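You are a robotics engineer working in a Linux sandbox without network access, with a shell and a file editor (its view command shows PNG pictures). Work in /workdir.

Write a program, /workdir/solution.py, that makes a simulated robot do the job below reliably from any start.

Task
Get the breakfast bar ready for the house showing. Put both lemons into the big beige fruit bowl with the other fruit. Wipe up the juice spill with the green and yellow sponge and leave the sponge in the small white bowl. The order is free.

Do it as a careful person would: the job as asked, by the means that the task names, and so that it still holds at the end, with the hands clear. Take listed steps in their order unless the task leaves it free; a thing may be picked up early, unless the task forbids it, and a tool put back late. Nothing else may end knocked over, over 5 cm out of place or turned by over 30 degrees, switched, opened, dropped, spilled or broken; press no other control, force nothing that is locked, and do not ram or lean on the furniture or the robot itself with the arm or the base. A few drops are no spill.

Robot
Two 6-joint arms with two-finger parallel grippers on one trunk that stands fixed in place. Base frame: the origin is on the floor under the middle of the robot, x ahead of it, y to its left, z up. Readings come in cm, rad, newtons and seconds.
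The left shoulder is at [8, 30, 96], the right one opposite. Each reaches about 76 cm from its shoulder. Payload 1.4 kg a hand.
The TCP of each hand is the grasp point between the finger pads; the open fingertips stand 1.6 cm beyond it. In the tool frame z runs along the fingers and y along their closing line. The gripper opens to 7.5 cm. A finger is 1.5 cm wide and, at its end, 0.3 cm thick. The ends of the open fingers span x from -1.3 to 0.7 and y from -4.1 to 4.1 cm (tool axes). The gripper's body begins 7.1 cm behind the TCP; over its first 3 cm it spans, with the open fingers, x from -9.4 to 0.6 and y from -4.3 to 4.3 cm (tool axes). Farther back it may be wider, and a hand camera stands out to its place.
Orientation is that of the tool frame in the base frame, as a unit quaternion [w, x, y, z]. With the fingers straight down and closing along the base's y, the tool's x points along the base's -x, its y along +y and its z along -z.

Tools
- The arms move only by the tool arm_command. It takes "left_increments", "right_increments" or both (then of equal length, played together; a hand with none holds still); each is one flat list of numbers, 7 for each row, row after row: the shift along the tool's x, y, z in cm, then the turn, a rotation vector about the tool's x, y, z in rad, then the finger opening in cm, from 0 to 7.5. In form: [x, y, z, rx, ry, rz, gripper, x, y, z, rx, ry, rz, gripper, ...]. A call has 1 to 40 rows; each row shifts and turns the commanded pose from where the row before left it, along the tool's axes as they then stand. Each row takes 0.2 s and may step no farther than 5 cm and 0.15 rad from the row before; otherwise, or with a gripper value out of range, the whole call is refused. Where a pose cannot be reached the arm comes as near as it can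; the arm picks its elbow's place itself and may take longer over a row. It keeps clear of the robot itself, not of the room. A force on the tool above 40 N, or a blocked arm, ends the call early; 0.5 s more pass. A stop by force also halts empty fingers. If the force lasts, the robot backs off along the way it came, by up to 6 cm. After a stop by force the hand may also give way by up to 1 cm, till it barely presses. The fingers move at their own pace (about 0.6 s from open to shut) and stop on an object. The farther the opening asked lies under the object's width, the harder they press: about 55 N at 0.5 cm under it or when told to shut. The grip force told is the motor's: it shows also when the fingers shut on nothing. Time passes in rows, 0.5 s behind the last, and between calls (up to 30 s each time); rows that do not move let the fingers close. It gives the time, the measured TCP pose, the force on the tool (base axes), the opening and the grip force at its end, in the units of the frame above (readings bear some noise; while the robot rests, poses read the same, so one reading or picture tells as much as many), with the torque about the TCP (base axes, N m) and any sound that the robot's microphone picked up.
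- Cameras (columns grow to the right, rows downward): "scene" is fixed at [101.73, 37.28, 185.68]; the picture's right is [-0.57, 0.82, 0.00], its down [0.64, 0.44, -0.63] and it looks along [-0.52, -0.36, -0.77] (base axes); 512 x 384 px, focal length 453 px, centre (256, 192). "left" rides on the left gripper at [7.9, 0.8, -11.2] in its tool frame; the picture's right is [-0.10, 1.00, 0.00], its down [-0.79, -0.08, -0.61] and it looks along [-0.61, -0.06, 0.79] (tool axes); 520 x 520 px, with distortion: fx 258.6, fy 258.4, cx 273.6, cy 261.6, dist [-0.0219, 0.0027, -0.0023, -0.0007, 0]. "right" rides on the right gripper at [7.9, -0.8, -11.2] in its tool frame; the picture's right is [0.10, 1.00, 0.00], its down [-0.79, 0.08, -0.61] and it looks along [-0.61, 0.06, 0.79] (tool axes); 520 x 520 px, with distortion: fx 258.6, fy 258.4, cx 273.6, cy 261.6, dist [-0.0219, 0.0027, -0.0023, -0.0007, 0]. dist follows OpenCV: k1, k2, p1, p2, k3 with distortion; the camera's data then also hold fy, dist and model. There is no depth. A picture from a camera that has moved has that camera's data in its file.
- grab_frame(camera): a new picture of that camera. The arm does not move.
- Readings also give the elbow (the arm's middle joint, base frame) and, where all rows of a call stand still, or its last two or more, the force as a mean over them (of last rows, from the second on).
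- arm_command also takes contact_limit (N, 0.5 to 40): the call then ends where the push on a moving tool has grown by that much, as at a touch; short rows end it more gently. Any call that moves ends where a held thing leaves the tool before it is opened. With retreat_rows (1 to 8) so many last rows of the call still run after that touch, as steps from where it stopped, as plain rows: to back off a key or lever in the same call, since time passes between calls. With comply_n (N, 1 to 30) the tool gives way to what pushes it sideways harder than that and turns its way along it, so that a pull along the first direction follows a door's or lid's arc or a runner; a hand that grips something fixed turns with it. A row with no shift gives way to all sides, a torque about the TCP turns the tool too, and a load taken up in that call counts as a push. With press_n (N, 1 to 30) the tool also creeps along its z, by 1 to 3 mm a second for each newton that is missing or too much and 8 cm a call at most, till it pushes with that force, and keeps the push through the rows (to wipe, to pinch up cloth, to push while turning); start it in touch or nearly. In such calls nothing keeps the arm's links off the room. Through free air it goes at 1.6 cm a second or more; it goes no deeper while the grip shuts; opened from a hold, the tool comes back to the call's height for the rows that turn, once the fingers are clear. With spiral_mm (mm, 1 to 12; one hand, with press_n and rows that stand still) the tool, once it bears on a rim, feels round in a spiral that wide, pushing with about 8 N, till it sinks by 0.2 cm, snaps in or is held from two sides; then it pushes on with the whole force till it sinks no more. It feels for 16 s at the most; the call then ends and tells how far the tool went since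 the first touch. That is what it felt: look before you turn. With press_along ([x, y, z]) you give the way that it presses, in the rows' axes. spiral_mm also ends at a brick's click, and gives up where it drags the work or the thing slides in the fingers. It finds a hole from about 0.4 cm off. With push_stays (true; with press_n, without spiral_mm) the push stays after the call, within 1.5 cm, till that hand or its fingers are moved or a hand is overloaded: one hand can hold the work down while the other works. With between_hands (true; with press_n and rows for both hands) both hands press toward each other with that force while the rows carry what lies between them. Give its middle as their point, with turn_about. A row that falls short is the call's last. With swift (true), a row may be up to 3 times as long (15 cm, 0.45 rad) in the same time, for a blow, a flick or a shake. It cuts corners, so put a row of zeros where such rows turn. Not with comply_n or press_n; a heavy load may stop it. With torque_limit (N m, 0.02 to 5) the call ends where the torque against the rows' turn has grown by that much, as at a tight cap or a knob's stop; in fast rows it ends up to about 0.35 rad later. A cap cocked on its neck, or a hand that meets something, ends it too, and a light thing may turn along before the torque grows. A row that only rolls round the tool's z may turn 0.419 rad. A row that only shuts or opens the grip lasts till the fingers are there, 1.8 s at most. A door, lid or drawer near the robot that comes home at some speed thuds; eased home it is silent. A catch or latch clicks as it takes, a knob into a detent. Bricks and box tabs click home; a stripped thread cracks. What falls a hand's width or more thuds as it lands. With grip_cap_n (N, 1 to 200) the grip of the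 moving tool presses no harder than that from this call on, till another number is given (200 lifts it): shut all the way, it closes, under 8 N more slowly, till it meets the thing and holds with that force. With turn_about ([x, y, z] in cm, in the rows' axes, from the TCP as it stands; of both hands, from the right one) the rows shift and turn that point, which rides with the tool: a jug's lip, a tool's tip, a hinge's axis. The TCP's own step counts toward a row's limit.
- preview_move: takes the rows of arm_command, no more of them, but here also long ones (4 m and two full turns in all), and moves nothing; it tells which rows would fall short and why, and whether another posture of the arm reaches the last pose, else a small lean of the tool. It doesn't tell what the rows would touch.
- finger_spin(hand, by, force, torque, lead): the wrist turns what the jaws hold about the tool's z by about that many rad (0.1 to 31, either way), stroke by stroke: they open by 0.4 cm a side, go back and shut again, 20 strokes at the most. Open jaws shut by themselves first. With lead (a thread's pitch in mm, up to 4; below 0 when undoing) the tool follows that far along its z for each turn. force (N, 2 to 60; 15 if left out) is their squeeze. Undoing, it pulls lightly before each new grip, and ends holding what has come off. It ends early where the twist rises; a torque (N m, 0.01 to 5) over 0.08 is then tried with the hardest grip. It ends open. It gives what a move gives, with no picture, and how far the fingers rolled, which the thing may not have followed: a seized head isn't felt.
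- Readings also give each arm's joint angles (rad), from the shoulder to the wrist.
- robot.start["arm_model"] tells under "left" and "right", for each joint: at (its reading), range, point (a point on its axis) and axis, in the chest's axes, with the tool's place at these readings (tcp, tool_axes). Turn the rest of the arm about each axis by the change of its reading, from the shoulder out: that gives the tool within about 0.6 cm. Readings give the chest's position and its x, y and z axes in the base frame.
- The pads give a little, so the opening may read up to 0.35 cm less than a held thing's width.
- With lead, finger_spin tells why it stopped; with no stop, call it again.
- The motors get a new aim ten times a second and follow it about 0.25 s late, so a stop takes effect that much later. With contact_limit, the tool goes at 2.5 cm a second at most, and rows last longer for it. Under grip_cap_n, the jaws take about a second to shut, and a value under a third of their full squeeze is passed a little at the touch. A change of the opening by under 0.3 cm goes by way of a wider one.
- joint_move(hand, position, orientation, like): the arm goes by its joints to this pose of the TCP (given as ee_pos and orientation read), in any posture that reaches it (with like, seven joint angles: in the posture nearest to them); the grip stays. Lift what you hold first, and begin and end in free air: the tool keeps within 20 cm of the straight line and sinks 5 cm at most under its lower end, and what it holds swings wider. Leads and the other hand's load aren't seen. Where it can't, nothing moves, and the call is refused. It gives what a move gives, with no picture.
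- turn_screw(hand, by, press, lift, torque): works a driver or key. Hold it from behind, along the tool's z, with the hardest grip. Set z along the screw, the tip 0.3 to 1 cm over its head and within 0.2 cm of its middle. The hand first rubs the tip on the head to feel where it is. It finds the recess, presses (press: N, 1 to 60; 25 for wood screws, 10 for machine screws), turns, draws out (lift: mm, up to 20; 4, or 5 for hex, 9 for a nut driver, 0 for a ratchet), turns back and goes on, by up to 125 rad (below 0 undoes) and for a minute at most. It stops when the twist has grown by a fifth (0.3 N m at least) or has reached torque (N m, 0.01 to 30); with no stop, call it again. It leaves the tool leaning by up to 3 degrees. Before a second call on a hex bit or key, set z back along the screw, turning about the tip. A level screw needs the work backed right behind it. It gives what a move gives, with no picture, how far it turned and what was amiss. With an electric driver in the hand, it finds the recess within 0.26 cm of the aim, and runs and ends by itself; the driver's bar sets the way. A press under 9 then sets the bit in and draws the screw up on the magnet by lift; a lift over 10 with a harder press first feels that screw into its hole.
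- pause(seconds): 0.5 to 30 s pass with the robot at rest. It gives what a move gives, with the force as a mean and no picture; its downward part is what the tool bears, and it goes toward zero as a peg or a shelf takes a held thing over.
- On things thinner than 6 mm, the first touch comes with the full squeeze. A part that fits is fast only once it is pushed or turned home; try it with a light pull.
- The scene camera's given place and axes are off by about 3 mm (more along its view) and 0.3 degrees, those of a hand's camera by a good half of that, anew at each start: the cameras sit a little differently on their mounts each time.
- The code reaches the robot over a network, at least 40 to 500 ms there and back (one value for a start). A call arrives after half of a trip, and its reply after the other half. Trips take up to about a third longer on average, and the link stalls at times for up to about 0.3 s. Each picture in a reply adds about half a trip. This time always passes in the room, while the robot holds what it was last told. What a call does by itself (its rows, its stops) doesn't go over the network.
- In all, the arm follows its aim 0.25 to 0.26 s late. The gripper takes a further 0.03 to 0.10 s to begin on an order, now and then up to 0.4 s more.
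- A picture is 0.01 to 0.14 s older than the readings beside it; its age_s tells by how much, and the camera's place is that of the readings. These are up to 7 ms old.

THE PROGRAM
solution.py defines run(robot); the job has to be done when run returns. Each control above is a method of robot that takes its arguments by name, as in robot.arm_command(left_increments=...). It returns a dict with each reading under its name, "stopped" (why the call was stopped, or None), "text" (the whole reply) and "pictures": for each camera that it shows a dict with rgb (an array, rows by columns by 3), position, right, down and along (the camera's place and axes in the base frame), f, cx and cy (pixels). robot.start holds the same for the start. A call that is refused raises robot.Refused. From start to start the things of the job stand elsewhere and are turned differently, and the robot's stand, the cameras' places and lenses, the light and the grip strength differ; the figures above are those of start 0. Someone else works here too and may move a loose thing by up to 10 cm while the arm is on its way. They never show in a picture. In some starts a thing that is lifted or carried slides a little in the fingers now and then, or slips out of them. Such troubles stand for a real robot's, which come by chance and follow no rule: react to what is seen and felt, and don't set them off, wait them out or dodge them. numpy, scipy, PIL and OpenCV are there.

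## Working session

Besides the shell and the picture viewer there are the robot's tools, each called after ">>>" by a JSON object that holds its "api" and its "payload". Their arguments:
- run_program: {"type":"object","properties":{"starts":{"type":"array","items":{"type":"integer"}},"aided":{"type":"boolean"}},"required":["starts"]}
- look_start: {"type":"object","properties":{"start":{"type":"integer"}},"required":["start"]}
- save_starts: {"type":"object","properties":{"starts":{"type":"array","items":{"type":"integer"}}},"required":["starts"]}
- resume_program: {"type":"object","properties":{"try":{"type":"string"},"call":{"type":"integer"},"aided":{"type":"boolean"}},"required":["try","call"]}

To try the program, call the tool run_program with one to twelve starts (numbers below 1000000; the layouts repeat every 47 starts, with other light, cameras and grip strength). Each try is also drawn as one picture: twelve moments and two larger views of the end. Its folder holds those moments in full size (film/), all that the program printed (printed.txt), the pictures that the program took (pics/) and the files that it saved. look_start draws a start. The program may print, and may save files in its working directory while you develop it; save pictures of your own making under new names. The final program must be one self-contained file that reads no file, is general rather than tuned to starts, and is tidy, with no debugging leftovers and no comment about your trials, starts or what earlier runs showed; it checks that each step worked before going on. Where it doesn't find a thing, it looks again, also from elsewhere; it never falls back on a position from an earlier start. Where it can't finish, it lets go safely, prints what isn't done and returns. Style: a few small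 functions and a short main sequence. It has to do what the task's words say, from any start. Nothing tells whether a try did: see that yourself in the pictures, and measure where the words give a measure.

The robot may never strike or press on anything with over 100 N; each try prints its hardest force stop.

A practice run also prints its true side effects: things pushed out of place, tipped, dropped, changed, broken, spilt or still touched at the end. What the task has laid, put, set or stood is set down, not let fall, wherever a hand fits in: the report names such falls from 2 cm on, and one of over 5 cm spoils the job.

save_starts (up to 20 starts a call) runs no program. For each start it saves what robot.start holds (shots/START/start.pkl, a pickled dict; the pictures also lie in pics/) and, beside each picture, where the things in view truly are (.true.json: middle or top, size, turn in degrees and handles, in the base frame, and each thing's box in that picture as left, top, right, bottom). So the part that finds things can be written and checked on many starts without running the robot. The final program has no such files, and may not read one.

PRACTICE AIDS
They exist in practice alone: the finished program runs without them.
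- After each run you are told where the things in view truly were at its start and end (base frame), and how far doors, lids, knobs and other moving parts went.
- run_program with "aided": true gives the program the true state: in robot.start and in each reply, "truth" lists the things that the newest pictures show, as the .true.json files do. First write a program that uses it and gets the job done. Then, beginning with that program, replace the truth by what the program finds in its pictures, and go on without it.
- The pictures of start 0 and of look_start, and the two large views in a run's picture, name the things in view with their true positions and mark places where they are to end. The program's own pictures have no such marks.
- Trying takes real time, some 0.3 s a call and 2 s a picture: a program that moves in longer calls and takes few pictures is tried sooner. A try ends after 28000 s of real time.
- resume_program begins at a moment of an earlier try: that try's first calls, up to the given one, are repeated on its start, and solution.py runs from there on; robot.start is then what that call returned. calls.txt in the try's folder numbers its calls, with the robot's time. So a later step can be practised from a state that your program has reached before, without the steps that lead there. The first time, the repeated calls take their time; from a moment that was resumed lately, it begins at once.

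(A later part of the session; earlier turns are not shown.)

View /workdir/pics/m0.png

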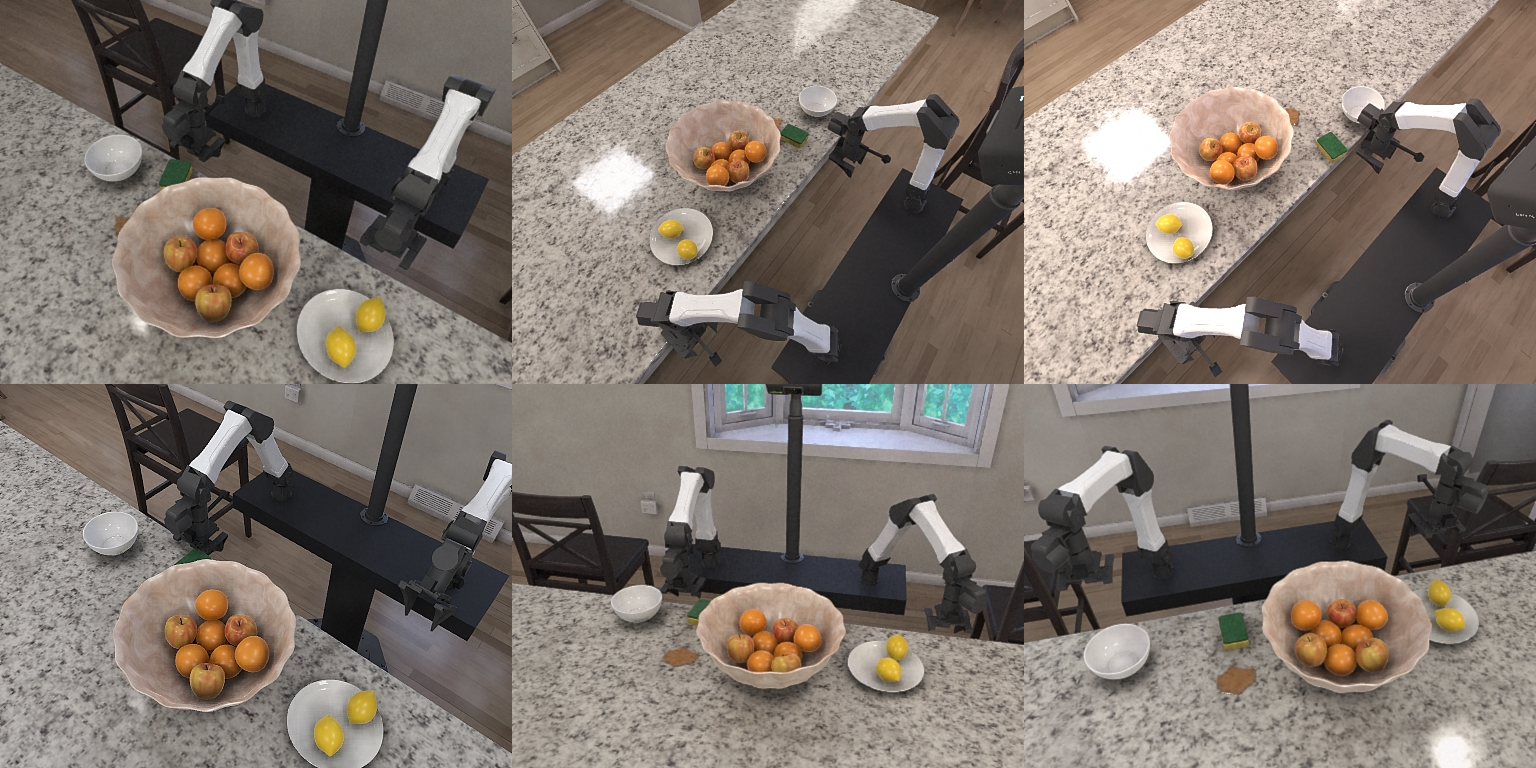

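View /workdir/pics/m6.png

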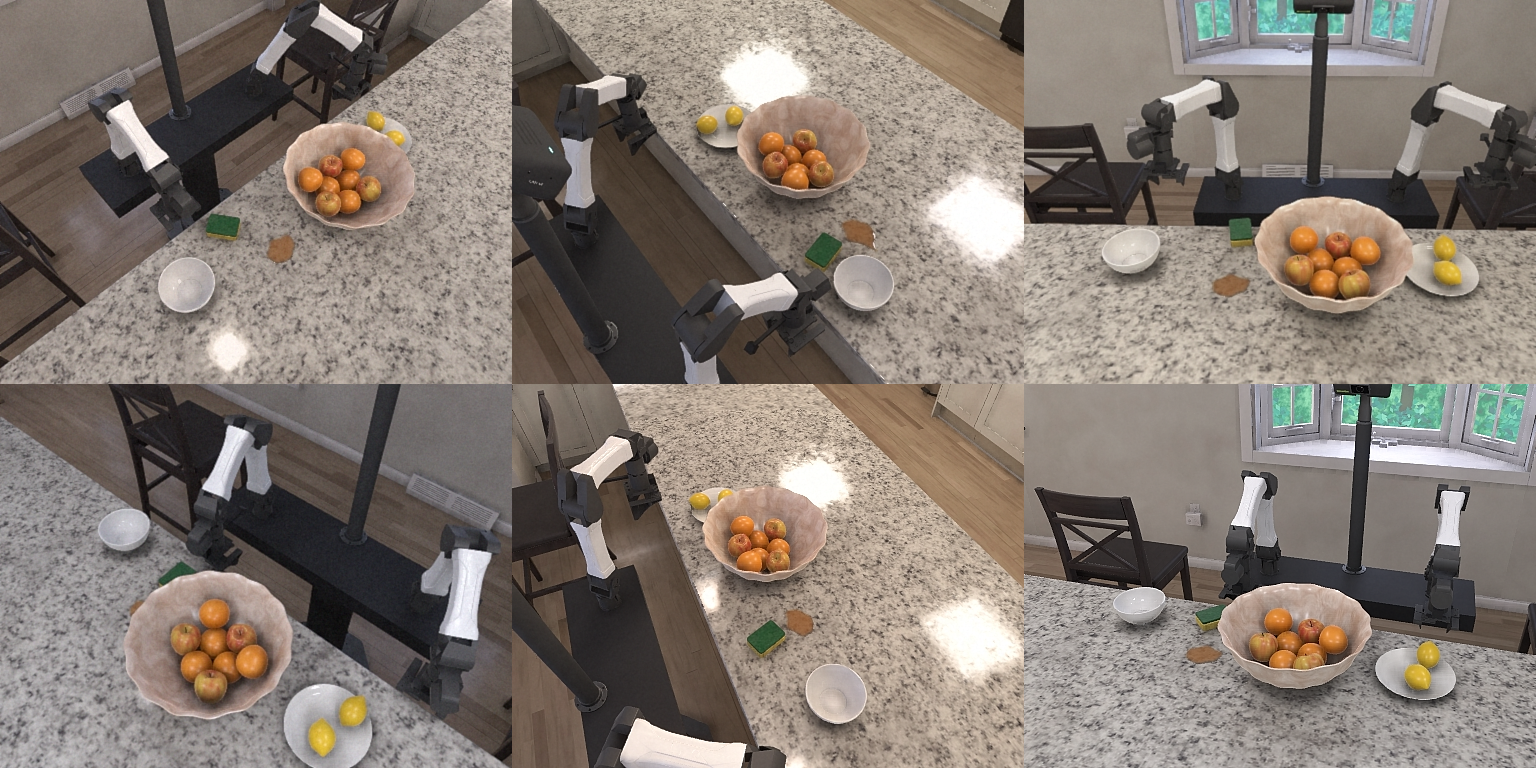

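View /workdir/pics/m12.png

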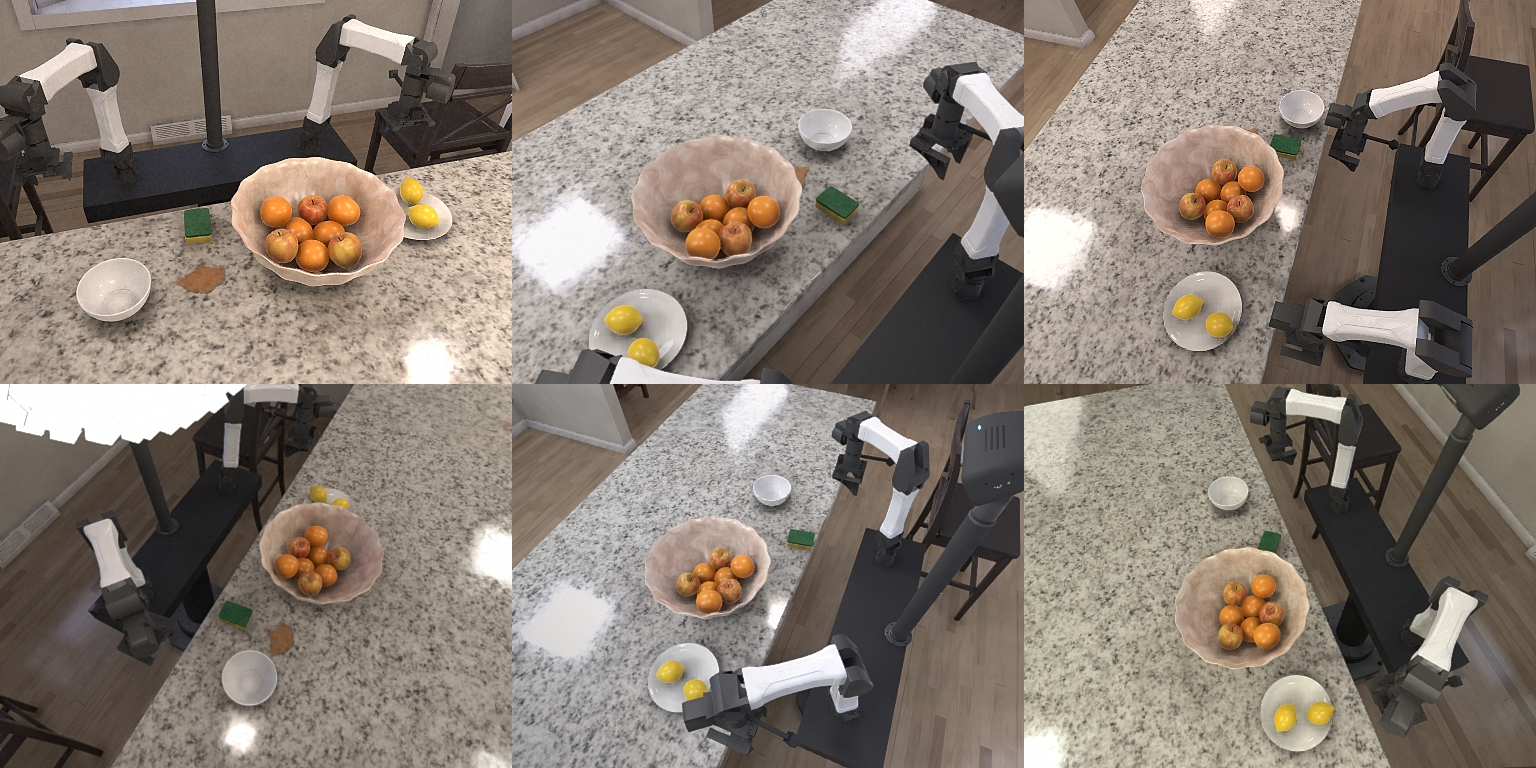

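```bash
cd /workdir; python -c "
import json,pickle
for s in range(20):
    T={}
    d=pickle.load(open(f'shots/{s}/start.pkl','rb'))
    print(s,'L',d['left_ee_pos'],d['left_orientation'],'R',d['right_ee_pos'],d['right_orientation'],d['chest position'],'cam',d['pictures']['scene']['position'],d['pictures']['scene']['f'])
    for t in json.load(open(f'shots/{s}/pics/000_scene.true.json'))['things']:
        if t['name'] in('orange','apple'): continue
        print('    ',{k:v for k,v in t.items() if k not in('box',)})
"
```

```text
0 L [30.5, 29.93, 88.77] [0.0, 0.002, 1.0, -0.003] R [30.56, -30.26, 88.38] [0.0, 0.001, 1.0, -0.003] [-0.0, 0.01, 96.0] cam [101.73  37.28 185.68] 453.2
     {'name': 'lemon', 'centre': [55.2, 33.7, 96.2], 'size': [6.0, 6.0, 8.4], 'yaw': 63.0, 'tilt': 65, 'foot_top_z': [90.5, 101.8]}
     {'name': 'fruit bowl', 'centre': [67.0, 1.0, 100.5], 'size': [37.2, 36.3, 16.1], 'yaw': 90.0, 'tilt': 0, 'foot_top_z': [92.5, 108.6]}
     {'name': 'lemon', 'centre': [64.5, 31.8, 95.8], 'size': [6.0, 6.0, 8.4], 'yaw': 140.0, 'tilt': 96, 'foot_top_z': [91.5, 100.2]}
     {'name': 'sponge', 'centre': [48.1, -26.6, 94.1], 'corners': [[42.8, -25.6, 95.4], [45.2, -31.1, 92.8], [53.4, -27.6, 92.8], [51.0, -22.1, 94.2]], 'top_z': 95.7}
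     {'name': 'cereal bowl', 'centre': [54.6, -41.9, 95.9], 'size': [15.0, 14.8, 6.8], 'yaw': -106.0, 'tilt': 0, 'foot_top_z': [92.5, 99.3]}
     {'name': 'side plate', 'centre': [61.0, 31.0, 93.5], 'size': [20.0, 19.7, 2.0], 'yaw': 90.0, 'tilt': 0, 'foot_top_z': [92.5, 94.5]}
1 L [34.92, 51.17, 89.16] [0.005, 0.0, 1.0, 0.009] R [30.59, -30.06, 88.39] [0.001, 0.0, 1.0, 0.002] [-0.02, -0.01, 95.99] cam [ 10.85  52.59 194.51] 346.2
     {'name': 'lemon', 'centre': [55.2, 33.7, 96.2], 'size': [6.0, 6.0, 8.4], 'yaw': 63.0, 'tilt': 65, 'foot_top_z': [90.5, 101.8]}
     {'name': 'fruit bowl', 'centre': [67.0, 1.0, 100.5], 'size': [37.2, 36.3, 16.1], 'yaw': 90.0, 'tilt': 0, 'foot_top_z': [92.5, 108.6]}
     {'name': 'lemon', 'centre': [64.5, 31.8, 95.8], 'size': [6.0, 6.0, 8.4], 'yaw': 140.0, 'tilt': 96, 'foot_top_z': [91.5, 100.2]}
     {'name': 'sponge', 'centre': [55.9, -25.3, 94.1], 'corners': [[51.2, -22.6, 94.2], [51.7, -28.6, 92.8], [60.6, -27.9, 92.8], [60.1, -22.0, 92.8]], 'top_z': 95.7}
     {'name': 'cereal bowl', 'centre': [57.1, -43.1, 95.9], 'size': [15.0, 14.8, 6.8], 'yaw': 53.0, 'tilt': 0, 'foot_top_z': [92.5, 99.3]}
     {'name': 'side plate', 'centre': [61.0, 31.0, 93.5], 'size': [20.0, 19.7, 2.0], 'yaw': 90.0, 'tilt': 0, 'foot_top_z': [92.5, 94.5]}
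2 L [32.98, 53.32, 88.62] [0.003, -0.003, 1.0, 0.004] R [30.48, -30.04, 88.39] [-0.002, 0.001, 1.0, 0.003] [0.01, -0.0, 96.01] cam [ 10.58  46.3  201.12] 375.5
     {'name': 'lemon', 'centre': [55.2, 38.7, 96.2], 'size': [6.0, 6.0, 8.4], 'yaw': 63.0, 'tilt': 65, 'foot_top_z': [90.5, 101.8]}
     {'name': 'fruit bowl', 'centre': [67.0, 6.0, 100.5], 'size': [37.2, 36.3, 16.1], 'yaw': 90.0, 'tilt': 0, 'foot_top_z': [92.5, 108.6]}
     {'name': 'lemon', 'centre': [64.5, 36.8, 95.8], 'size': [6.0, 6.0, 8.4], 'yaw': 140.0, 'tilt': 96, 'foot_top_z': [91.5, 100.2]}
     {'name': 'sponge', 'centre': [46.5, -19.4, 94.1], 'corners': [[41.4, -21.3, 92.8], [50.2, -23.4, 92.8], [51.6, -17.5, 92.8], [42.9, -15.4, 94.2]], 'top_z': 95.7}
     {'name': 'cereal bowl', 'centre': [48.4, -38.2, 95.9], 'size': [15.0, 14.8, 6.8], 'yaw': 13.0, 'tilt': 0, 'foot_top_z': [92.5, 99.3]}
     {'name': 'side plate', 'centre': [61.0, 36.0, 93.5], 'size': [20.0, 19.7, 2.0], 'yaw': 90.0, 'tilt': 0, 'foot_top_z': [92.5, 94.5]}
3 L [24.74, 31.42, 87.79] [0.341, 0.134, 0.929, 0.057] R [39.88, -30.28, 88.55] [0.004, 0.002, 1.0, -0.003] [0.0, 0.0, 96.0] cam [107.84  44.96 187.19] 464.8
     {'name': 'lemon', 'centre': [60.2, 33.7, 96.2], 'size': [6.0, 6.0, 8.4], 'yaw': 63.0, 'tilt': 65, 'foot_top_z': [90.5, 101.8]}
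     {'name': 'fruit bowl', 'centre': [72.0, 1.0, 100.5], 'size': [37.2, 36.3, 16.1], 'yaw': 90.0, 'tilt': 0, 'foot_top_z': [92.5, 108.6]}
     {'name': 'lemon', 'centre': [69.5, 31.8, 95.8], 'size': [6.0, 6.0, 8.4], 'yaw': 140.0, 'tilt': 96, 'foot_top_z': [91.5, 100.2]}
     {'name': 'sponge', 'centre': [53.9, -23.4, 94.1], 'corners': [[49.4, -20.5, 94.2], [49.5, -26.5, 92.8], [58.5, -26.3, 92.8], [58.3, -20.3, 92.8]], 'top_z': 95.7}
     {'name': 'cereal bowl', 'centre': [61.8, -46.7, 95.9], 'size': [15.0, 14.8, 6.8], 'yaw': 113.0, 'tilt': 0, 'foot_top_z': [92.5, 99.3]}
     {'name': 'side plate', 'centre': [66.0, 31.0, 93.5], 'size': [20.0, 19.7, 2.0], 'yaw': 90.0, 'tilt': 0, 'foot_top_z': [92.5, 94.5]}
4 L [32.88, 53.41, 88.59] [0.001, -0.002, 1.0, 0.006] R [30.52, -30.24, 88.4] [-0.001, -0.001, 1.0, -0.004] [0.0, -0.0, 95.99] cam [171.    27.11 189.33] 527.5
     {'name': 'lemon', 'centre': [55.2, 38.7, 96.2], 'size': [6.0, 6.0, 8.4], 'yaw': 63.0, 'tilt': 65, 'foot_top_z': [90.5, 101.8]}
     {'name': 'fruit bowl', 'centre': [67.0, 6.0, 100.5], 'size': [37.2, 36.3, 16.1], 'yaw': 90.0, 'tilt': 0, 'foot_top_z': [92.5, 108.6]}
     {'name': 'lemon', 'centre': [64.5, 36.8, 95.8], 'size': [6.0, 6.0, 8.4], 'yaw': 140.0, 'tilt': 96, 'foot_top_z': [91.5, 100.2]}
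     {'name': 'sponge', 'centre': [47.7, -19.1, 94.1], 'corners': [[42.8, -21.4, 92.8], [51.7, -22.7, 94.2], [52.6, -16.8, 92.8], [43.7, -15.5, 92.8]], 'top_z': 95.7}
     {'name': 'cereal bowl', 'centre': [51.6, -38.4, 95.9], 'size': [15.0, 14.8, 6.8], 'yaw': -15.0, 'tilt': 0, 'foot_top_z': [92.5, 99.3]}
     {'name': 'side plate', 'centre': [61.0, 36.0, 93.5], 'size': [20.0, 19.7, 2.0], 'yaw': 90.0, 'tilt': 0, 'foot_top_z': [92.5, 94.5]}
5 L [25.38, 48.91, 103.12] [0.009, 0.0, 1.0, 0.011] R [23.67, -46.34, 103.48] [0.0, 0.002, 1.0, -0.005] [-0.01, -0.01, 96.0] cam [119.86 -19.45 182.28] 448.9
     {'name': 'lemon', 'centre': [45.2, 43.7, 96.2], 'size': [6.0, 6.0, 8.4], 'yaw': 63.0, 'tilt': 65, 'foot_top_z': [90.5, 101.8]}
     {'name': 'fruit bowl', 'centre': [57.0, 11.0, 100.5], 'size': [37.2, 36.3, 16.1], 'yaw': 90.0, 'tilt': 0, 'foot_top_z': [92.5, 108.6]}
     {'name': 'lemon', 'centre': [54.5, 41.8, 95.8], 'size': [6.0, 6.0, 8.4], 'yaw': 140.0, 'tilt': 96, 'foot_top_z': [91.5, 100.2]}
     {'name': 'sponge', 'centre': [43.0, -13.0, 94.1], 'corners': [[38.5, -10.0, 95.4], [38.5, -16.0, 92.8], [47.5, -16.0, 92.8], [47.5, -10.0, 92.8]], 'top_z': 95.7}
     {'name': 'cereal bowl', 'centre': [45.9, -40.7, 95.9], 'size': [15.0, 14.8, 6.8], 'yaw': -175.0, 'tilt': 0, 'foot_top_z': [92.5, 99.3]}
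     {'name': 'side plate', 'centre': [51.0, 41.0, 93.5], 'size': [20.0, 19.7, 2.0], 'yaw': 90.0, 'tilt': 0, 'foot_top_z': [92.5, 94.5]}
6 L [32.16, 54.21, 88.7] [0.002, -0.001, 1.0, 0.007] R [30.68, -29.87, 88.45] [0.004, -0.002, 1.0, 0.004] [-0.01, -0.01, 96.01] cam [ 98.08 -54.21 198.84] 393.4
     {'name': 'lemon', 'centre': [55.2, 43.7, 96.2], 'size': [6.0, 6.0, 8.4], 'yaw': 63.0, 'tilt': 65, 'foot_top_z': [90.5, 101.8]}
     {'name': 'fruit bowl', 'centre': [67.0, 11.0, 100.5], 'size': [37.2, 36.3, 16.1], 'yaw': 90.0, 'tilt': 0, 'foot_top_z': [92.5, 108.6]}
     {'name': 'lemon', 'centre': [64.5, 41.8, 95.8], 'size': [6.0, 6.0, 8.4], 'yaw': 140.0, 'tilt': 96, 'foot_top_z': [91.5, 100.2]}
     {'name': 'sponge', 'centre': [50.2, -23.1, 94.1], 'corners': [[44.8, -23.4, 92.8], [48.5, -28.2, 92.8], [55.6, -22.8, 94.2], [51.9, -18.0, 92.8]], 'top_z': 95.7}
     {'name': 'cereal bowl', 'centre': [58.9, -42.7, 95.9], 'size': [15.0, 14.8, 6.8], 'yaw': -134.0, 'tilt': 0, 'foot_top_z': [92.5, 99.3]}
     {'name': 'side plate', 'centre': [61.0, 41.0, 93.5], 'size': [20.0, 19.7, 2.0], 'yaw': 90.0, 'tilt': 0, 'foot_top_z': [92.5, 94.5]}
7 L [32.69, 53.58, 88.62] [0.003, -0.001, 1.0, 0.004] R [30.34, -30.15, 88.44] [-0.005, -0.001, 1.0, -0.002] [-0.0, -0.01, 96.02] cam [ -4.81 -69.97 215.24] 527.5
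     {'name': 'lemon', 'centre': [55.2, 38.7, 96.2], 'size': [6.0, 6.0, 8.4], 'yaw': 63.0, 'tilt': 65, 'foot_top_z': [90.5, 101.8]}
     {'name': 'fruit bowl', 'centre': [67.0, 6.0, 100.5], 'size': [37.2, 36.3, 16.1], 'yaw': 90.0, 'tilt': 0, 'foot_top_z': [92.5, 108.6]}
     {'name': 'lemon', 'centre': [64.5, 36.8, 95.8], 'size': [6.0, 6.0, 8.4], 'yaw': 140.0, 'tilt': 96, 'foot_top_z': [91.5, 100.2]}
     {'name': 'sponge', 'centre': [53.7, -19.4, 94.1], 'corners': [[48.6, -17.7, 94.2], [50.2, -23.5, 92.8], [58.8, -21.1, 92.8], [57.2, -15.3, 92.8]], 'top_z': 95.7}
     {'name': 'cereal bowl', 'centre': [53.5, -34.0, 95.9], 'size': [15.0, 14.8, 6.8], 'yaw': 97.0, 'tilt': 0, 'foot_top_z': [92.5, 99.3]}
     {'name': 'side plate', 'centre': [61.0, 36.0, 93.5], 'size': [20.0, 19.7, 2.0], 'yaw': 90.0, 'tilt': 0, 'foot_top_z': [92.5, 94.5]}
8 L [23.15, 50.34, 103.29] [-0.002, 0.0, 1.0, 0.007] R [23.62, -46.24, 103.43] [-0.002, 0.003, 1.0, -0.004] [-0.01, 0.01, 96.0] cam [133.64 -10.4  174.14] 418.2
     {'name': 'lemon', 'centre': [45.2, 33.7, 96.2], 'size': [6.0, 6.0, 8.4], 'yaw': 63.0, 'tilt': 65, 'foot_top_z': [90.5, 101.8]}
     {'name': 'fruit bowl', 'centre': [57.0, 1.0, 100.5], 'size': [37.2, 36.3, 16.1], 'yaw': 90.0, 'tilt': 0, 'foot_top_z': [92.5, 108.6]}
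     {'name': 'lemon', 'centre': [54.5, 31.8, 95.8], 'size': [6.0, 6.0, 8.4], 'yaw': 140.0, 'tilt': 96, 'foot_top_z': [91.5, 100.2]}
     {'name': 'sponge', 'centre': [37.0, -23.9, 94.1], 'corners': [[32.1, -21.6, 95.4], [33.0, -27.6, 92.8], [41.9, -26.2, 92.8], [41.0, -20.2, 92.8]], 'top_z': 95.7}
     {'name': 'cereal bowl', 'centre': [49.7, -51.8, 95.9], 'size': [15.0, 14.8, 6.8], 'yaw': -141.0, 'tilt': 0, 'foot_top_z': [92.5, 99.3]}
     {'name': 'side plate', 'centre': [51.0, 31.0, 93.5], 'size': [20.0, 19.7, 2.0], 'yaw': 90.0, 'tilt': 0, 'foot_top_z': [92.5, 94.5]}
9 L [27.89, 44.6, 88.54] [0.0, 0.0, 1.0, 0.003] R [29.88, -24.2, 88.43] [0.001, -0.005, 1.0, 0.003] [-0.01, 0.01, 96.0] cam [ 95.79  43.67 198.29] 466.1
     {'name': 'lemon', 'centre': [50.2, 33.7, 96.2], 'size': [6.0, 6.0, 8.4], 'yaw': 63.0, 'tilt': 65, 'foot_top_z': [90.5, 101.8]}
     {'name': 'fruit bowl', 'centre': [62.0, 1.0, 100.5], 'size': [37.2, 36.3, 16.1], 'yaw': 90.0, 'tilt': 0, 'foot_top_z': [92.5, 108.6]}
     {'name': 'lemon', 'centre': [59.5, 31.8, 95.8], 'size': [6.0, 6.0, 8.4], 'yaw': 140.0, 'tilt': 96, 'foot_top_z': [91.5, 100.2]}
     {'name': 'sponge', 'centre': [48.9, -25.3, 94.1], 'corners': [[44.4, -22.4, 92.8], [44.5, -28.4, 92.8], [53.4, -28.2, 94.2], [53.3, -22.2, 92.8]], 'top_z': 95.7}
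     {'name': 'cereal bowl', 'centre': [47.9, -48.3, 95.9], 'size': [15.0, 14.8, 6.8], 'yaw': 119.0, 'tilt': 0, 'foot_top_z': [92.5, 99.3]}
     {'name': 'side plate', 'centre': [56.0, 31.0, 93.5], 'size': [20.0, 19.7, 2.0], 'yaw': 90.0, 'tilt': 0, 'foot_top_z': [92.5, 94.5]}
10 L [21.63, 52.07, 103.2] [0.003, -0.001, 1.0, 0.011] R [23.66, -46.27, 103.46] [0.0, 0.003, 1.0, -0.004] [-0.02, 0.0, 95.98] cam [ 22.42 -59.99 194.63] 406.5
     {'name': 'lemon', 'centre': [45.2, 53.7, 96.2], 'size': [6.0, 6.0, 8.4], 'yaw': 63.0, 'tilt': 65, 'foot_top_z': [90.5, 101.8]}
     {'name': 'fruit bowl', 'centre': [57.0, 21.0, 100.5], 'size': [37.2, 36.3, 16.1], 'yaw': 90.0, 'tilt': 0, 'foot_top_z': [92.5, 108.6]}
     {'name': 'lemon', 'centre': [54.5, 51.8, 95.8], 'size': [6.0, 6.0, 8.4], 'yaw': 140.0, 'tilt': 96, 'foot_top_z': [91.5, 100.2]}
     {'name': 'sponge', 'centre': [45.2, -6.9, 94.1], 'corners': [[40.0, -5.5, 92.8], [41.9, -11.1, 92.8], [50.4, -8.4, 94.2], [48.5, -2.7, 92.8]], 'top_z': 95.7}
     {'name': 'cereal bowl', 'centre': [53.8, -30.0, 95.9], 'size': [15.0, 14.8, 6.8], 'yaw': 133.0, 'tilt': 0, 'foot_top_z': [92.5, 99.3]}
     {'name': 'side plate', 'centre': [51.0, 51.0, 93.5], 'size': [20.0, 19.7, 2.0], 'yaw': 90.0, 'tilt': 0, 'foot_top_z': [92.5, 94.5]}
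11 L [30.17, 30.24, 88.9] [-0.008, 0.0, 1.0, 0.003] R [30.68, -29.98, 88.48] [0.003, -0.002, 1.0, 0.003] [0.01, 0.01, 96.01] cam [170.6   23.24 181.37] 527.5
     {'name': 'lemon', 'centre': [55.2, 28.7, 96.2], 'size': [6.0, 6.0, 8.4], 'yaw': 63.0, 'tilt': 65, 'foot_top_z': [90.5, 101.8]}
     {'name': 'fruit bowl', 'centre': [67.0, -4.0, 100.5], 'size': [37.2, 36.3, 16.1], 'yaw': 90.0, 'tilt': 0, 'foot_top_z': [92.5, 108.6]}
     {'name': 'lemon', 'centre': [64.5, 26.8, 95.8], 'size': [6.0, 6.0, 8.4], 'yaw': 140.0, 'tilt': 96, 'foot_top_z': [91.5, 100.2]}
     {'name': 'sponge', 'centre': [51.4, -32.9, 94.1], 'corners': [[46.1, -31.9, 92.8], [52.5, -38.2, 94.2], [56.7, -33.9, 92.8], [50.2, -27.6, 92.8]], 'top_z': 95.7}
     {'name': 'cereal bowl', 'centre': [56.0, -54.3, 95.9], 'size': [15.0, 14.8, 6.8], 'yaw': -5.0, 'tilt': 0, 'foot_top_z': [92.5, 99.3]}
     {'name': 'side plate', 'centre': [61.0, 26.0, 93.5], 'size': [20.0, 19.7, 2.0], 'yaw': 90.0, 'tilt': 0, 'foot_top_z': [92.5, 94.5]}
12 L [24.57, 48.87, 103.23] [0.0, -0.002, 1.0, 0.005] R [23.64, -46.27, 103.44] [-0.002, 0.003, 1.0, -0.003] [0.01, 0.0, 96.01] cam [123.88 -21.55 175.  ] 459.6
     {'name': 'lemon', 'centre': [45.2, 43.7, 96.2], 'size': [6.0, 6.0, 8.4], 'yaw': 63.0, 'tilt': 65, 'foot_top_z': [90.5, 101.8]}
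     {'name': 'fruit bowl', 'centre': [57.0, 11.0, 100.5], 'size': [37.2, 36.3, 16.1], 'yaw': 90.0, 'tilt': 0, 'foot_top_z': [92.5, 108.6]}
     {'name': 'lemon', 'centre': [54.5, 41.8, 95.8], 'size': [6.0, 6.0, 8.4], 'yaw': 140.0, 'tilt': 96, 'foot_top_z': [91.5, 100.2]}
     {'name': 'sponge', 'centre': [41.0, -13.4, 94.1], 'corners': [[36.2, -15.8, 92.8], [45.1, -16.9, 92.8], [45.8, -11.0, 94.2], [36.9, -9.9, 95.4]], 'top_z': 95.7}
     {'name': 'cereal bowl', 'centre': [59.0, -33.6, 95.9], 'size': [15.0, 14.8, 6.8], 'yaw': -47.0, 'tilt': 0, 'foot_top_z': [92.5, 99.3]}
     {'name': 'side plate', 'centre': [51.0, 41.0, 93.5], 'size': [20.0, 19.7, 2.0], 'yaw': 90.0, 'tilt': 0, 'foot_top_z': [92.5, 94.5]}
13 L [27.66, 45.34, 103.25] [0.003, -0.002, 1.0, 0.004] R [23.68, -46.25, 103.46] [0.0, 0.003, 1.0, -0.003] [-0.01, -0.01, 95.99] cam [ -1.22  49.05 189.81] 499.0
     {'name': 'lemon', 'centre': [45.2, 33.7, 96.2], 'size': [6.0, 6.0, 8.4], 'yaw': 63.0, 'tilt': 65, 'foot_top_z': [90.5, 101.8]}
     {'name': 'fruit bowl', 'centre': [57.0, 1.0, 100.5], 'size': [37.2, 36.3, 16.1], 'yaw': 90.0, 'tilt': 0, 'foot_top_z': [92.5, 108.6]}
     {'name': 'lemon', 'centre': [54.5, 31.8, 95.8], 'size': [6.0, 6.0, 8.4], 'yaw': 140.0, 'tilt': 96, 'foot_top_z': [91.5, 100.2]}
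     {'name': 'sponge', 'centre': [41.1, -24.3, 94.1], 'corners': [[36.7, -21.2, 95.4], [36.6, -27.2, 92.8], [45.5, -27.4, 92.8], [45.6, -21.4, 94.2]], 'top_z': 95.7}
     {'name': 'cereal bowl', 'centre': [58.8, -41.8, 95.9], 'size': [15.0, 14.8, 6.8], 'yaw': 88.0, 'tilt': 0, 'foot_top_z': [92.5, 99.3]}
     {'name': 'side plate', 'centre': [51.0, 31.0, 93.5], 'size': [20.0, 19.7, 2.0], 'yaw': 90.0, 'tilt': 0, 'foot_top_z': [92.5, 94.5]}
14 L [30.28, 29.95, 88.6] [-0.005, 0.005, 1.0, 0.003] R [30.29, -30.16, 88.45] [-0.005, -0.003, 1.0, -0.002] [-0.0, 0.01, 95.98] cam [ 35.91  47.64 192.57] 373.1
     {'name': 'lemon', 'centre': [55.2, 33.7, 96.2], 'size': [6.0, 6.0, 8.4], 'yaw': 63.0, 'tilt': 65, 'foot_top_z': [90.5, 101.8]}
     {'name': 'fruit bowl', 'centre': [67.0, 1.0, 100.5], 'size': [37.2, 36.3, 16.1], 'yaw': 90.0, 'tilt': 0, 'foot_top_z': [92.5, 108.6]}
     {'name': 'lemon', 'centre': [64.5, 31.8, 95.8], 'size': [6.0, 6.0, 8.4], 'yaw': 140.0, 'tilt': 96, 'foot_top_z': [91.5, 100.2]}
     {'name': 'sponge', 'centre': [53.9, -24.8, 94.1], 'corners': [[49.4, -21.9, 92.8], [49.4, -27.8, 92.8], [58.4, -27.8, 94.2], [58.4, -21.8, 92.8]], 'top_z': 95.7}
     {'name': 'cereal bowl', 'centre': [51.9, -38.6, 95.9], 'size': [15.0, 14.8, 6.8], 'yaw': -12.0, 'tilt': 0, 'foot_top_z': [92.5, 99.3]}
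     {'name': 'side plate', 'centre': [61.0, 31.0, 93.5], 'size': [20.0, 19.7, 2.0], 'yaw': 90.0, 'tilt': 0, 'foot_top_z': [92.5, 94.5]}
15 L [27.71, 45.27, 103.22] [0.003, -0.002, 1.0, 0.003] R [23.61, -46.22, 103.41] [-0.002, 0.003, 1.0, -0.003] [0.01, -0.01, 95.98] cam [ 67.67 -63.29 194.05] 347.8
     {'name': 'lemon', 'centre': [45.2, 33.7, 96.2], 'size': [6.0, 6.0, 8.4], 'yaw': 63.0, 'tilt': 65, 'foot_top_z': [90.5, 101.8]}
     {'name': 'fruit bowl', 'centre': [57.0, 1.0, 100.5], 'size': [37.2, 36.3, 16.1], 'yaw': 90.0, 'tilt': 0, 'foot_top_z': [92.5, 108.6]}
     {'name': 'lemon', 'centre': [54.5, 31.8, 95.8], 'size': [6.0, 6.0, 8.4], 'yaw': 140.0, 'tilt': 96, 'foot_top_z': [91.5, 100.2]}
     {'name': 'sponge', 'centre': [40.8, -24.9, 94.1], 'corners': [[36.1, -22.3, 95.4], [36.6, -28.3, 94.2], [45.5, -27.5, 92.8], [45.0, -21.5, 94.2]], 'top_z': 95.7}
     {'name': 'cereal bowl', 'centre': [54.3, -41.3, 95.9], 'size': [15.0, 14.8, 6.8], 'yaw': -69.0, 'tilt': 0, 'foot_top_z': [92.5, 99.3]}
     {'name': 'side plate', 'centre': [51.0, 31.0, 93.5], 'size': [20.0, 19.7, 2.0], 'yaw': 90.0, 'tilt': 0, 'foot_top_z': [92.5, 94.5]}
16 L [24.98, 48.47, 103.26] [-0.002, -0.001, 1.0, 0.007] R [23.72, -46.4, 103.49] [0.001, 0.003, 1.0, -0.008] [-0.0, 0.0, 96.01] cam [ 16.56  62.3  190.88] 345.3
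     {'name': 'lemon', 'centre': [45.2, 43.7, 96.2], 'size': [6.0, 6.0, 8.4], 'yaw': 63.0, 'tilt': 65, 'foot_top_z': [90.5, 101.8]}
     {'name': 'fruit bowl', 'centre': [57.0, 11.0, 100.5], 'size': [37.2, 36.3, 16.1], 'yaw': 90.0, 'tilt': 0, 'foot_top_z': [92.5, 108.6]}
     {'name': 'lemon', 'centre': [54.5, 41.8, 95.8], 'size': [6.0, 6.0, 8.4], 'yaw': 140.0, 'tilt': 96, 'foot_top_z': [91.5, 100.2]}
     {'name': 'sponge', 'centre': [37.1, -19.7, 94.1], 'corners': [[32.2, -17.5, 94.2], [33.2, -23.4, 92.8], [42.0, -21.9, 92.8], [41.0, -16.0, 92.8]], 'top_z': 95.7}
     {'name': 'cereal bowl', 'centre': [55.4, -36.6, 95.9], 'size': [15.0, 14.8, 6.8], 'yaw': 82.0, 'tilt': 0, 'foot_top_z': [92.5, 99.3]}
     {'name': 'side plate', 'centre': [51.0, 41.0, 93.5], 'size': [20.0, 19.7, 2.0], 'yaw': 90.0, 'tilt': 0, 'foot_top_z': [92.5, 94.5]}
17 L [24.8, 48.51, 103.28] [-0.002, -0.002, 1.0, 0.007] R [23.6, -46.33, 103.47] [-0.002, 0.005, 1.0, -0.006] [0.0, -0.0, 96.02] cam [ 61.79  56.35 198.76] 358.1
     {'name': 'lemon', 'centre': [45.2, 43.7, 96.2], 'size': [6.0, 6.0, 8.4], 'yaw': 63.0, 'tilt': 65, 'foot_top_z': [90.5, 101.8]}
     {'name': 'fruit bowl', 'centre': [57.0, 11.0, 100.5], 'size': [37.2, 36.3, 16.1], 'yaw': 90.0, 'tilt': 0, 'foot_top_z': [92.5, 108.6]}
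     {'name': 'lemon', 'centre': [54.5, 41.8, 95.8], 'size': [6.0, 6.0, 8.4], 'yaw': 140.0, 'tilt': 96, 'foot_top_z': [91.5, 100.2]}
     {'name': 'sponge', 'centre': [41.0, -15.1, 94.1], 'corners': [[36.0, -17.1, 95.4], [40.9, -20.5, 94.2], [46.0, -13.1, 92.8], [41.1, -9.7, 94.2]], 'top_z': 95.7}
     {'name': 'cereal bowl', 'centre': [49.1, -39.8, 95.9], 'size': [15.0, 14.8, 6.8], 'yaw': -154.0, 'tilt': 0, 'foot_top_z': [92.5, 99.3]}
     {'name': 'side plate', 'centre': [51.0, 41.0, 93.5], 'size': [20.0, 19.7, 2.0], 'yaw': 90.0, 'tilt': 0, 'foot_top_z': [92.5, 94.5]}
18 L [27.77, 45.26, 103.24] [-0.001, -0.002, 1.0, 0.007] R [23.85, -46.17, 103.39] [0.004, 0.002, 1.0, 0.0] [-0.02, -0.01, 96.0] cam [ 98.02  30.49 193.83] 469.6
     {'name': 'lemon', 'centre': [45.2, 33.7, 96.2], 'size': [6.0, 6.0, 8.4], 'yaw': 63.0, 'tilt': 65, 'foot_top_z': [90.5, 101.8]}
     {'name': 'fruit bowl', 'centre': [57.0, 1.0, 100.5], 'size': [37.2, 36.3, 16.1], 'yaw': 90.0, 'tilt': 0, 'foot_top_z': [92.5, 108.6]}
     {'name': 'lemon', 'centre': [54.5, 31.8, 95.8], 'size': [6.0, 6.0, 8.4], 'yaw': 140.0, 'tilt': 96, 'foot_top_z': [91.5, 100.2]}
     {'name': 'sponge', 'centre': [35.8, -22.8, 94.1], 'corners': [[31.2, -20.1, 92.8], [31.5, -26.0, 95.4], [40.4, -25.6, 94.2], [40.1, -19.6, 92.8]], 'top_z': 95.7}
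     {'name': 'cereal bowl', 'centre': [46.7, -45.1, 95.9], 'size': [15.0, 14.8, 6.8], 'yaw': 124.0, 'tilt': 0, 'foot_top_z': [92.5, 99.3]}
     {'name': 'side plate', 'centre': [51.0, 31.0, 93.5], 'size': [20.0, 19.7, 2.0], 'yaw': 90.0, 'tilt': 0, 'foot_top_z': [92.5, 94.5]}
19 L [30.58, 30.22, 88.44] [0.001, 0.0, 1.0, 0.003] R [30.61, -30.07, 88.46] [0.002, 0.001, 1.0, 0.003] [0.01, 0.01, 96.0] cam [131.73  13.15 224.1 ] 527.5
     {'name': 'lemon', 'centre': [55.2, 28.7, 96.2], 'size': [6.0, 6.0, 8.4], 'yaw': 63.0, 'tilt': 65, 'foot_top_z': [90.5, 101.8]}
     {'name': 'fruit bowl', 'centre': [67.0, -4.0, 100.5], 'size': [37.2, 36.3, 16.1], 'yaw': 90.0, 'tilt': 0, 'foot_top_z': [92.5, 108.6]}
     {'name': 'lemon', 'centre': [64.5, 26.8, 95.8], 'size': [6.0, 6.0, 8.4], 'yaw': 140.0, 'tilt': 96, 'foot_top_z': [91.5, 100.2]}
     {'name': 'sponge', 'centre': [49.0, -29.7, 94.1], 'corners': [[44.2, -32.1, 94.2], [53.1, -33.3, 92.8], [53.8, -27.3, 94.2], [44.9, -26.1, 95.4]], 'top_z': 95.7}
     {'name': 'cereal bowl', 'centre': [51.9, -48.5, 95.9], 'size': [15.0, 14.8, 6.8], 'yaw': -135.0, 'tilt': 0, 'foot_top_z': [92.5, 99.3]}
     {'name': 'side plate', 'centre': [61.0, 26.0, 93.5], 'size': [20.0, 19.7, 2.0], 'yaw': 90.0, 'tilt': 0, 'foot_top_z': [92.5, 94.5]}
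```

```bash
cd /workdir; mkdir -p dev; cat > solution.py <<'EOF'
import numpy as np, pickle, time
from scipy.spatial.transform import Rotation as Rot
LOG=[]
def pose(r,h):
    q=r[h+'_orientation']; return np.array(r[h+'_ee_pos'],float), Rot.from_quat([*q[1:],q[0]]).as_matrix()
DOWN=np.diag([-1.,1,-1])
def ori(yaw,lean,roll=0):
    return Rot.from_euler('ZYZ',[yaw,-lean,roll],degrees=True).as_matrix()@DOWN
def rows(p0,R0,p1,R1,g,step=3,turn=.12):
    rv=Rot.from_matrix(R0.T@R1).as_rotvec()
    n=int(max(1,np.ceil(np.linalg.norm(p1-p0)/step),np.ceil(np.linalg.norm(rv)/turn)))
    out=[]
    for i in range(n):
        R=R0@Rot.from_rotvec(rv*i/n).as_matrix()
        out+= [*(R.T@(p1-p0)/n),*(rv/n),g]
    return [float(x) for x in out]
def run(robot):
    cmd={h:pose(robot.start,h) for h in('left','right')}
    print(robot.start.get('truth'))
    def go(h,p,R,g=7.5):
        p=np.array(p,float); t=time.time()
        r=robot.arm_command(**{h+'_increments':rows(*cmd[h],p,R,g)})
        cmd[h]=(p,R); q,Q=pose(r,h)
        print(h,p,'err',(q-p).round(2),np.degrees(Rot.from_matrix(Q@R.T).as_rotvec()).round(1),r[h+'_ft_force'],r[h+'_joint angles'],r['stopped'],r['t'],list(r['pictures']),round(time.time()-t,1))
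        return r
    def pic(c):
        r=robot.grab_frame(camera=c); LOG.append((c,dict(r))); return r
    LOG.append(('start',dict(robot.start)))
    for h,s in(('left',1),('right',-1)):
        p,R=cmd[h]
        r=go(h,[p[0],p[1],112],R); print(r['text'])
        go(h,[p[0],p[1],112],R)
        go(h,[p[0],p[1],112],R)
        go(h,[45,30*s,115],ori(0,20)); r=pic(h); print(r['text'],r.keys(),r.get('truth'))
        go(h,[55,30*s,115],ori(0,35)); r=pic(h); print(r.get('truth'))
        go(h,[55,30*s,106],ori(0,35)); r=pic(h)
        go(h,[62,30*s,108],ori(0,50)); r=pic(h)
        print(robot.preview_move(**{h+'_increments':rows(*cmd[h],np.array([75,30*s,108.]),cmd[h][1],7.5,1)})['text'])
    pic('scene')
    pickle.dump(LOG,open('log.pkl','wb'))
EOF
```

```text
(no output)
```

>>> {"api": "run_program", "payload": {"starts": [0], "aided": true}}

```text
start 0: the program ran to its end; ended at 19 s after 25 calls; force stops 0; side effects: sponge was laid on the spill, not wiped over it; picture: runs/002_start0/film.png
truly, at the start (base frame, cm): lemon middle [55.2, 33.7, 96.2], turned 63.0 degrees; fruit bowl middle [67.0, 1.0, 100.5], turned 90.0 degrees; lemon middle [64.5, 31.8, 95.8], turned 140.0 degrees; sponge middle [48.1, -26.6, 94.1]; cereal bowl middle [54.6, -41.9, 95.9], turned -106.0 degrees; side plate middle [61.0, 31.0, 93.5], turned 90.0 degrees; orange middle [59.2, -5.5, 101.8], turned 22.0 degrees; orange middle [62.8, 10.1, 101.6], turned -53.0 degrees; apple middle [59.3, 3.7, 100.0], turned -152.0 degrees; orange middle [65.9, 5.4, 97.7], turned 90.0 degrees; orange middle [63.5, -1.5, 97.5], turned 132.0 degrees
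truly, at the end (base frame, cm): lemon middle [55.2, 33.0, 96.1], turned 51.0 degrees; fruit bowl middle [67.0, 1.0, 100.5], turned 90.0 degrees; lemon middle [64.4, 31.8, 95.8], turned 140.0 degrees; sponge middle [48.1, -26.6, 94.1]; cereal bowl middle [54.6, -42.0, 95.9], turned -107.0 degrees; side plate middle [61.0, 31.0, 93.5], turned 90.0 degrees; orange middle [62.8, 10.1, 101.6], turned -53.0 degrees; apple middle [67.9, -6.9, 99.6], turned -100.0 degrees; orange middle [59.2, -5.5, 101.8], turned 22.0 degrees; orange middle [65.9, 5.4, 97.7], turned 90.0 degrees; apple middle [59.3, 3.7, 100.0], turned -152.0 degrees; apple middle [72.9, 6.3, 99.4], turned -51.0 degrees; orange middle [63.5, -1.5, 97.5], turned 132.0 degrees; orange middle [70.8, -0.6, 97.6], turned 167.0 degrees
[-0.45 -0.12 -8.73] [-0.1  0.3 -0.1] [-7.0, -0.7, -3.7] [-0.002, 0.524, 0.0, 0.895, 1.117, 1.573, 0.0] None 15.7 [] 1.1
[{'name': 'lemon', 'centre': [55.2, 33.0, 96.1], 'size': [6.0, 6.0, 8.4], 'yaw': 51.0, 'tilt': 63, 'foot_top_z': [90.6, 101.7]}, {'name': 'fruit bowl', 'centre': [67.0, 1.0, 100.5], 'size': [37.2, 36.3, 16.1], 'yaw': 90.0, 'tilt': 0, 'foot_top_z': [92.5, 108.6]}, {'name': 'lemon', 'centre': [64.4, 31.8, 95.8], 'size': [6.0, 6.0, 8.4], 'yaw': 140.0, 'tilt': 96, 'foot_top_z': [91.5, 100.2]}, {'name': 'sponge', 'centre': [48.1, -26.6, 94.1], 'corners': [[42.8, -25.6, 95.4], [45.2, -31.1, 92.8], [53.4, -27.6, 92.8], [51.0, -22.1, 94.2]], 'top_z': 95.7}, {'name': 'cereal bowl', 'centre': [54.6, -41.9, 95.9], 'size': [15.0, 14.8, 6.8], 'yaw': -106.0, 'tilt': 0, 'foot_top_z': [92.5, 99.3]}, {'name': 'side plate', 'centre': [61.0, 31.0, 93.5], 'size': [20.0, 19.7, 2.0], 'yaw': 90.0, 'tilt': 0, 'foot_top_z': [92.5, 94.5]}, {'name': 'orange', 'centre': [62.8, 10.1, 101.6],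 'size': [7.6, 7.6, 7.2], 'yaw': -53.0, 'tilt': 34, 'foot_top_z': [95.9, 107.3]}, {'name': 'orange', 'centre': [65.9, 5.4, 97.7], 'size': [7.6, 7.6, 7.2], 'yaw': 90.0, 'tilt': 8, 'foot_top_z': [93.3, 102.0]}, {'name': 'orange', 'centre': [59.2, -5.5, 101.8], 'size': [7.6, 7.6, 7.2], 'yaw': 22.0, 'tilt': 21, 'foot_top_z': [96.8, 106.8]}, {'name': 'apple', 'centre': [59.3, 3.7, 100.0], 'size': [7.4, 7.3, 6.8], 'yaw': -152.0, 'tilt': 8, 'foot_top_z': [96.0, 104.1]}, {'name': 'apple', 'centre': [72.9, 6.3, 99.4], 'size': [7.4, 7.3, 6.8], 'yaw': -51.0, 'tilt': 37, 'foot_top_z': [94.3, 104.6]}, {'name': 'apple', 'centre': [67.9, -6.9, 99.6], 'size': [7.4, 7.3, 6.8], 'yaw': -100.0, 'tilt': 18, 'foot_top_z': [94.8, 104.3]}, {'name': 'orange', 'centre': [63.5, -1.5, 97.5], 'size': [7.6, 7.6, 7.2], 'yaw': 132.0, 'tilt': 11, 'foot_top_z': [93.0, 102.0]}, {'name': 'orange', 'centre': [70.8, -0.6, 97.6], 'size': [7.6, 7.6, 7.2], 'yaw': 167.0, 'tilt': 17, 'foot_top_z': [93.0, 102.1]}]
right [ 55. -30. 106.] err [ 0.9  -0.05 -7.41] [ 0.4 -2.4 -0. ] [8.7, 1.4, 3.9] [-0.003, 0.456, 0.0, 1.33, 0.705, 1.564, 0.0] None 17.0 [] 1.0
right [ 62. -30. 108.] err [-0.1   0.   -8.49] [0.1 0.1 0.2] [-8.0, -0.1, -2.7] [0.0, 0.52, 0.0, 1.312, 0.436, 1.567, 0.0] None 18.3 [] 1.0
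right hand would fall short: row 9, 10, 11, 12, 13 (row 9: the arm is stretched; short by 0.8 cm and 0.0 rad; no clear posture reaches the last pose from here; it does with the tool turned by [0.0, -0.524, 0.0] rad about the base axes)
```

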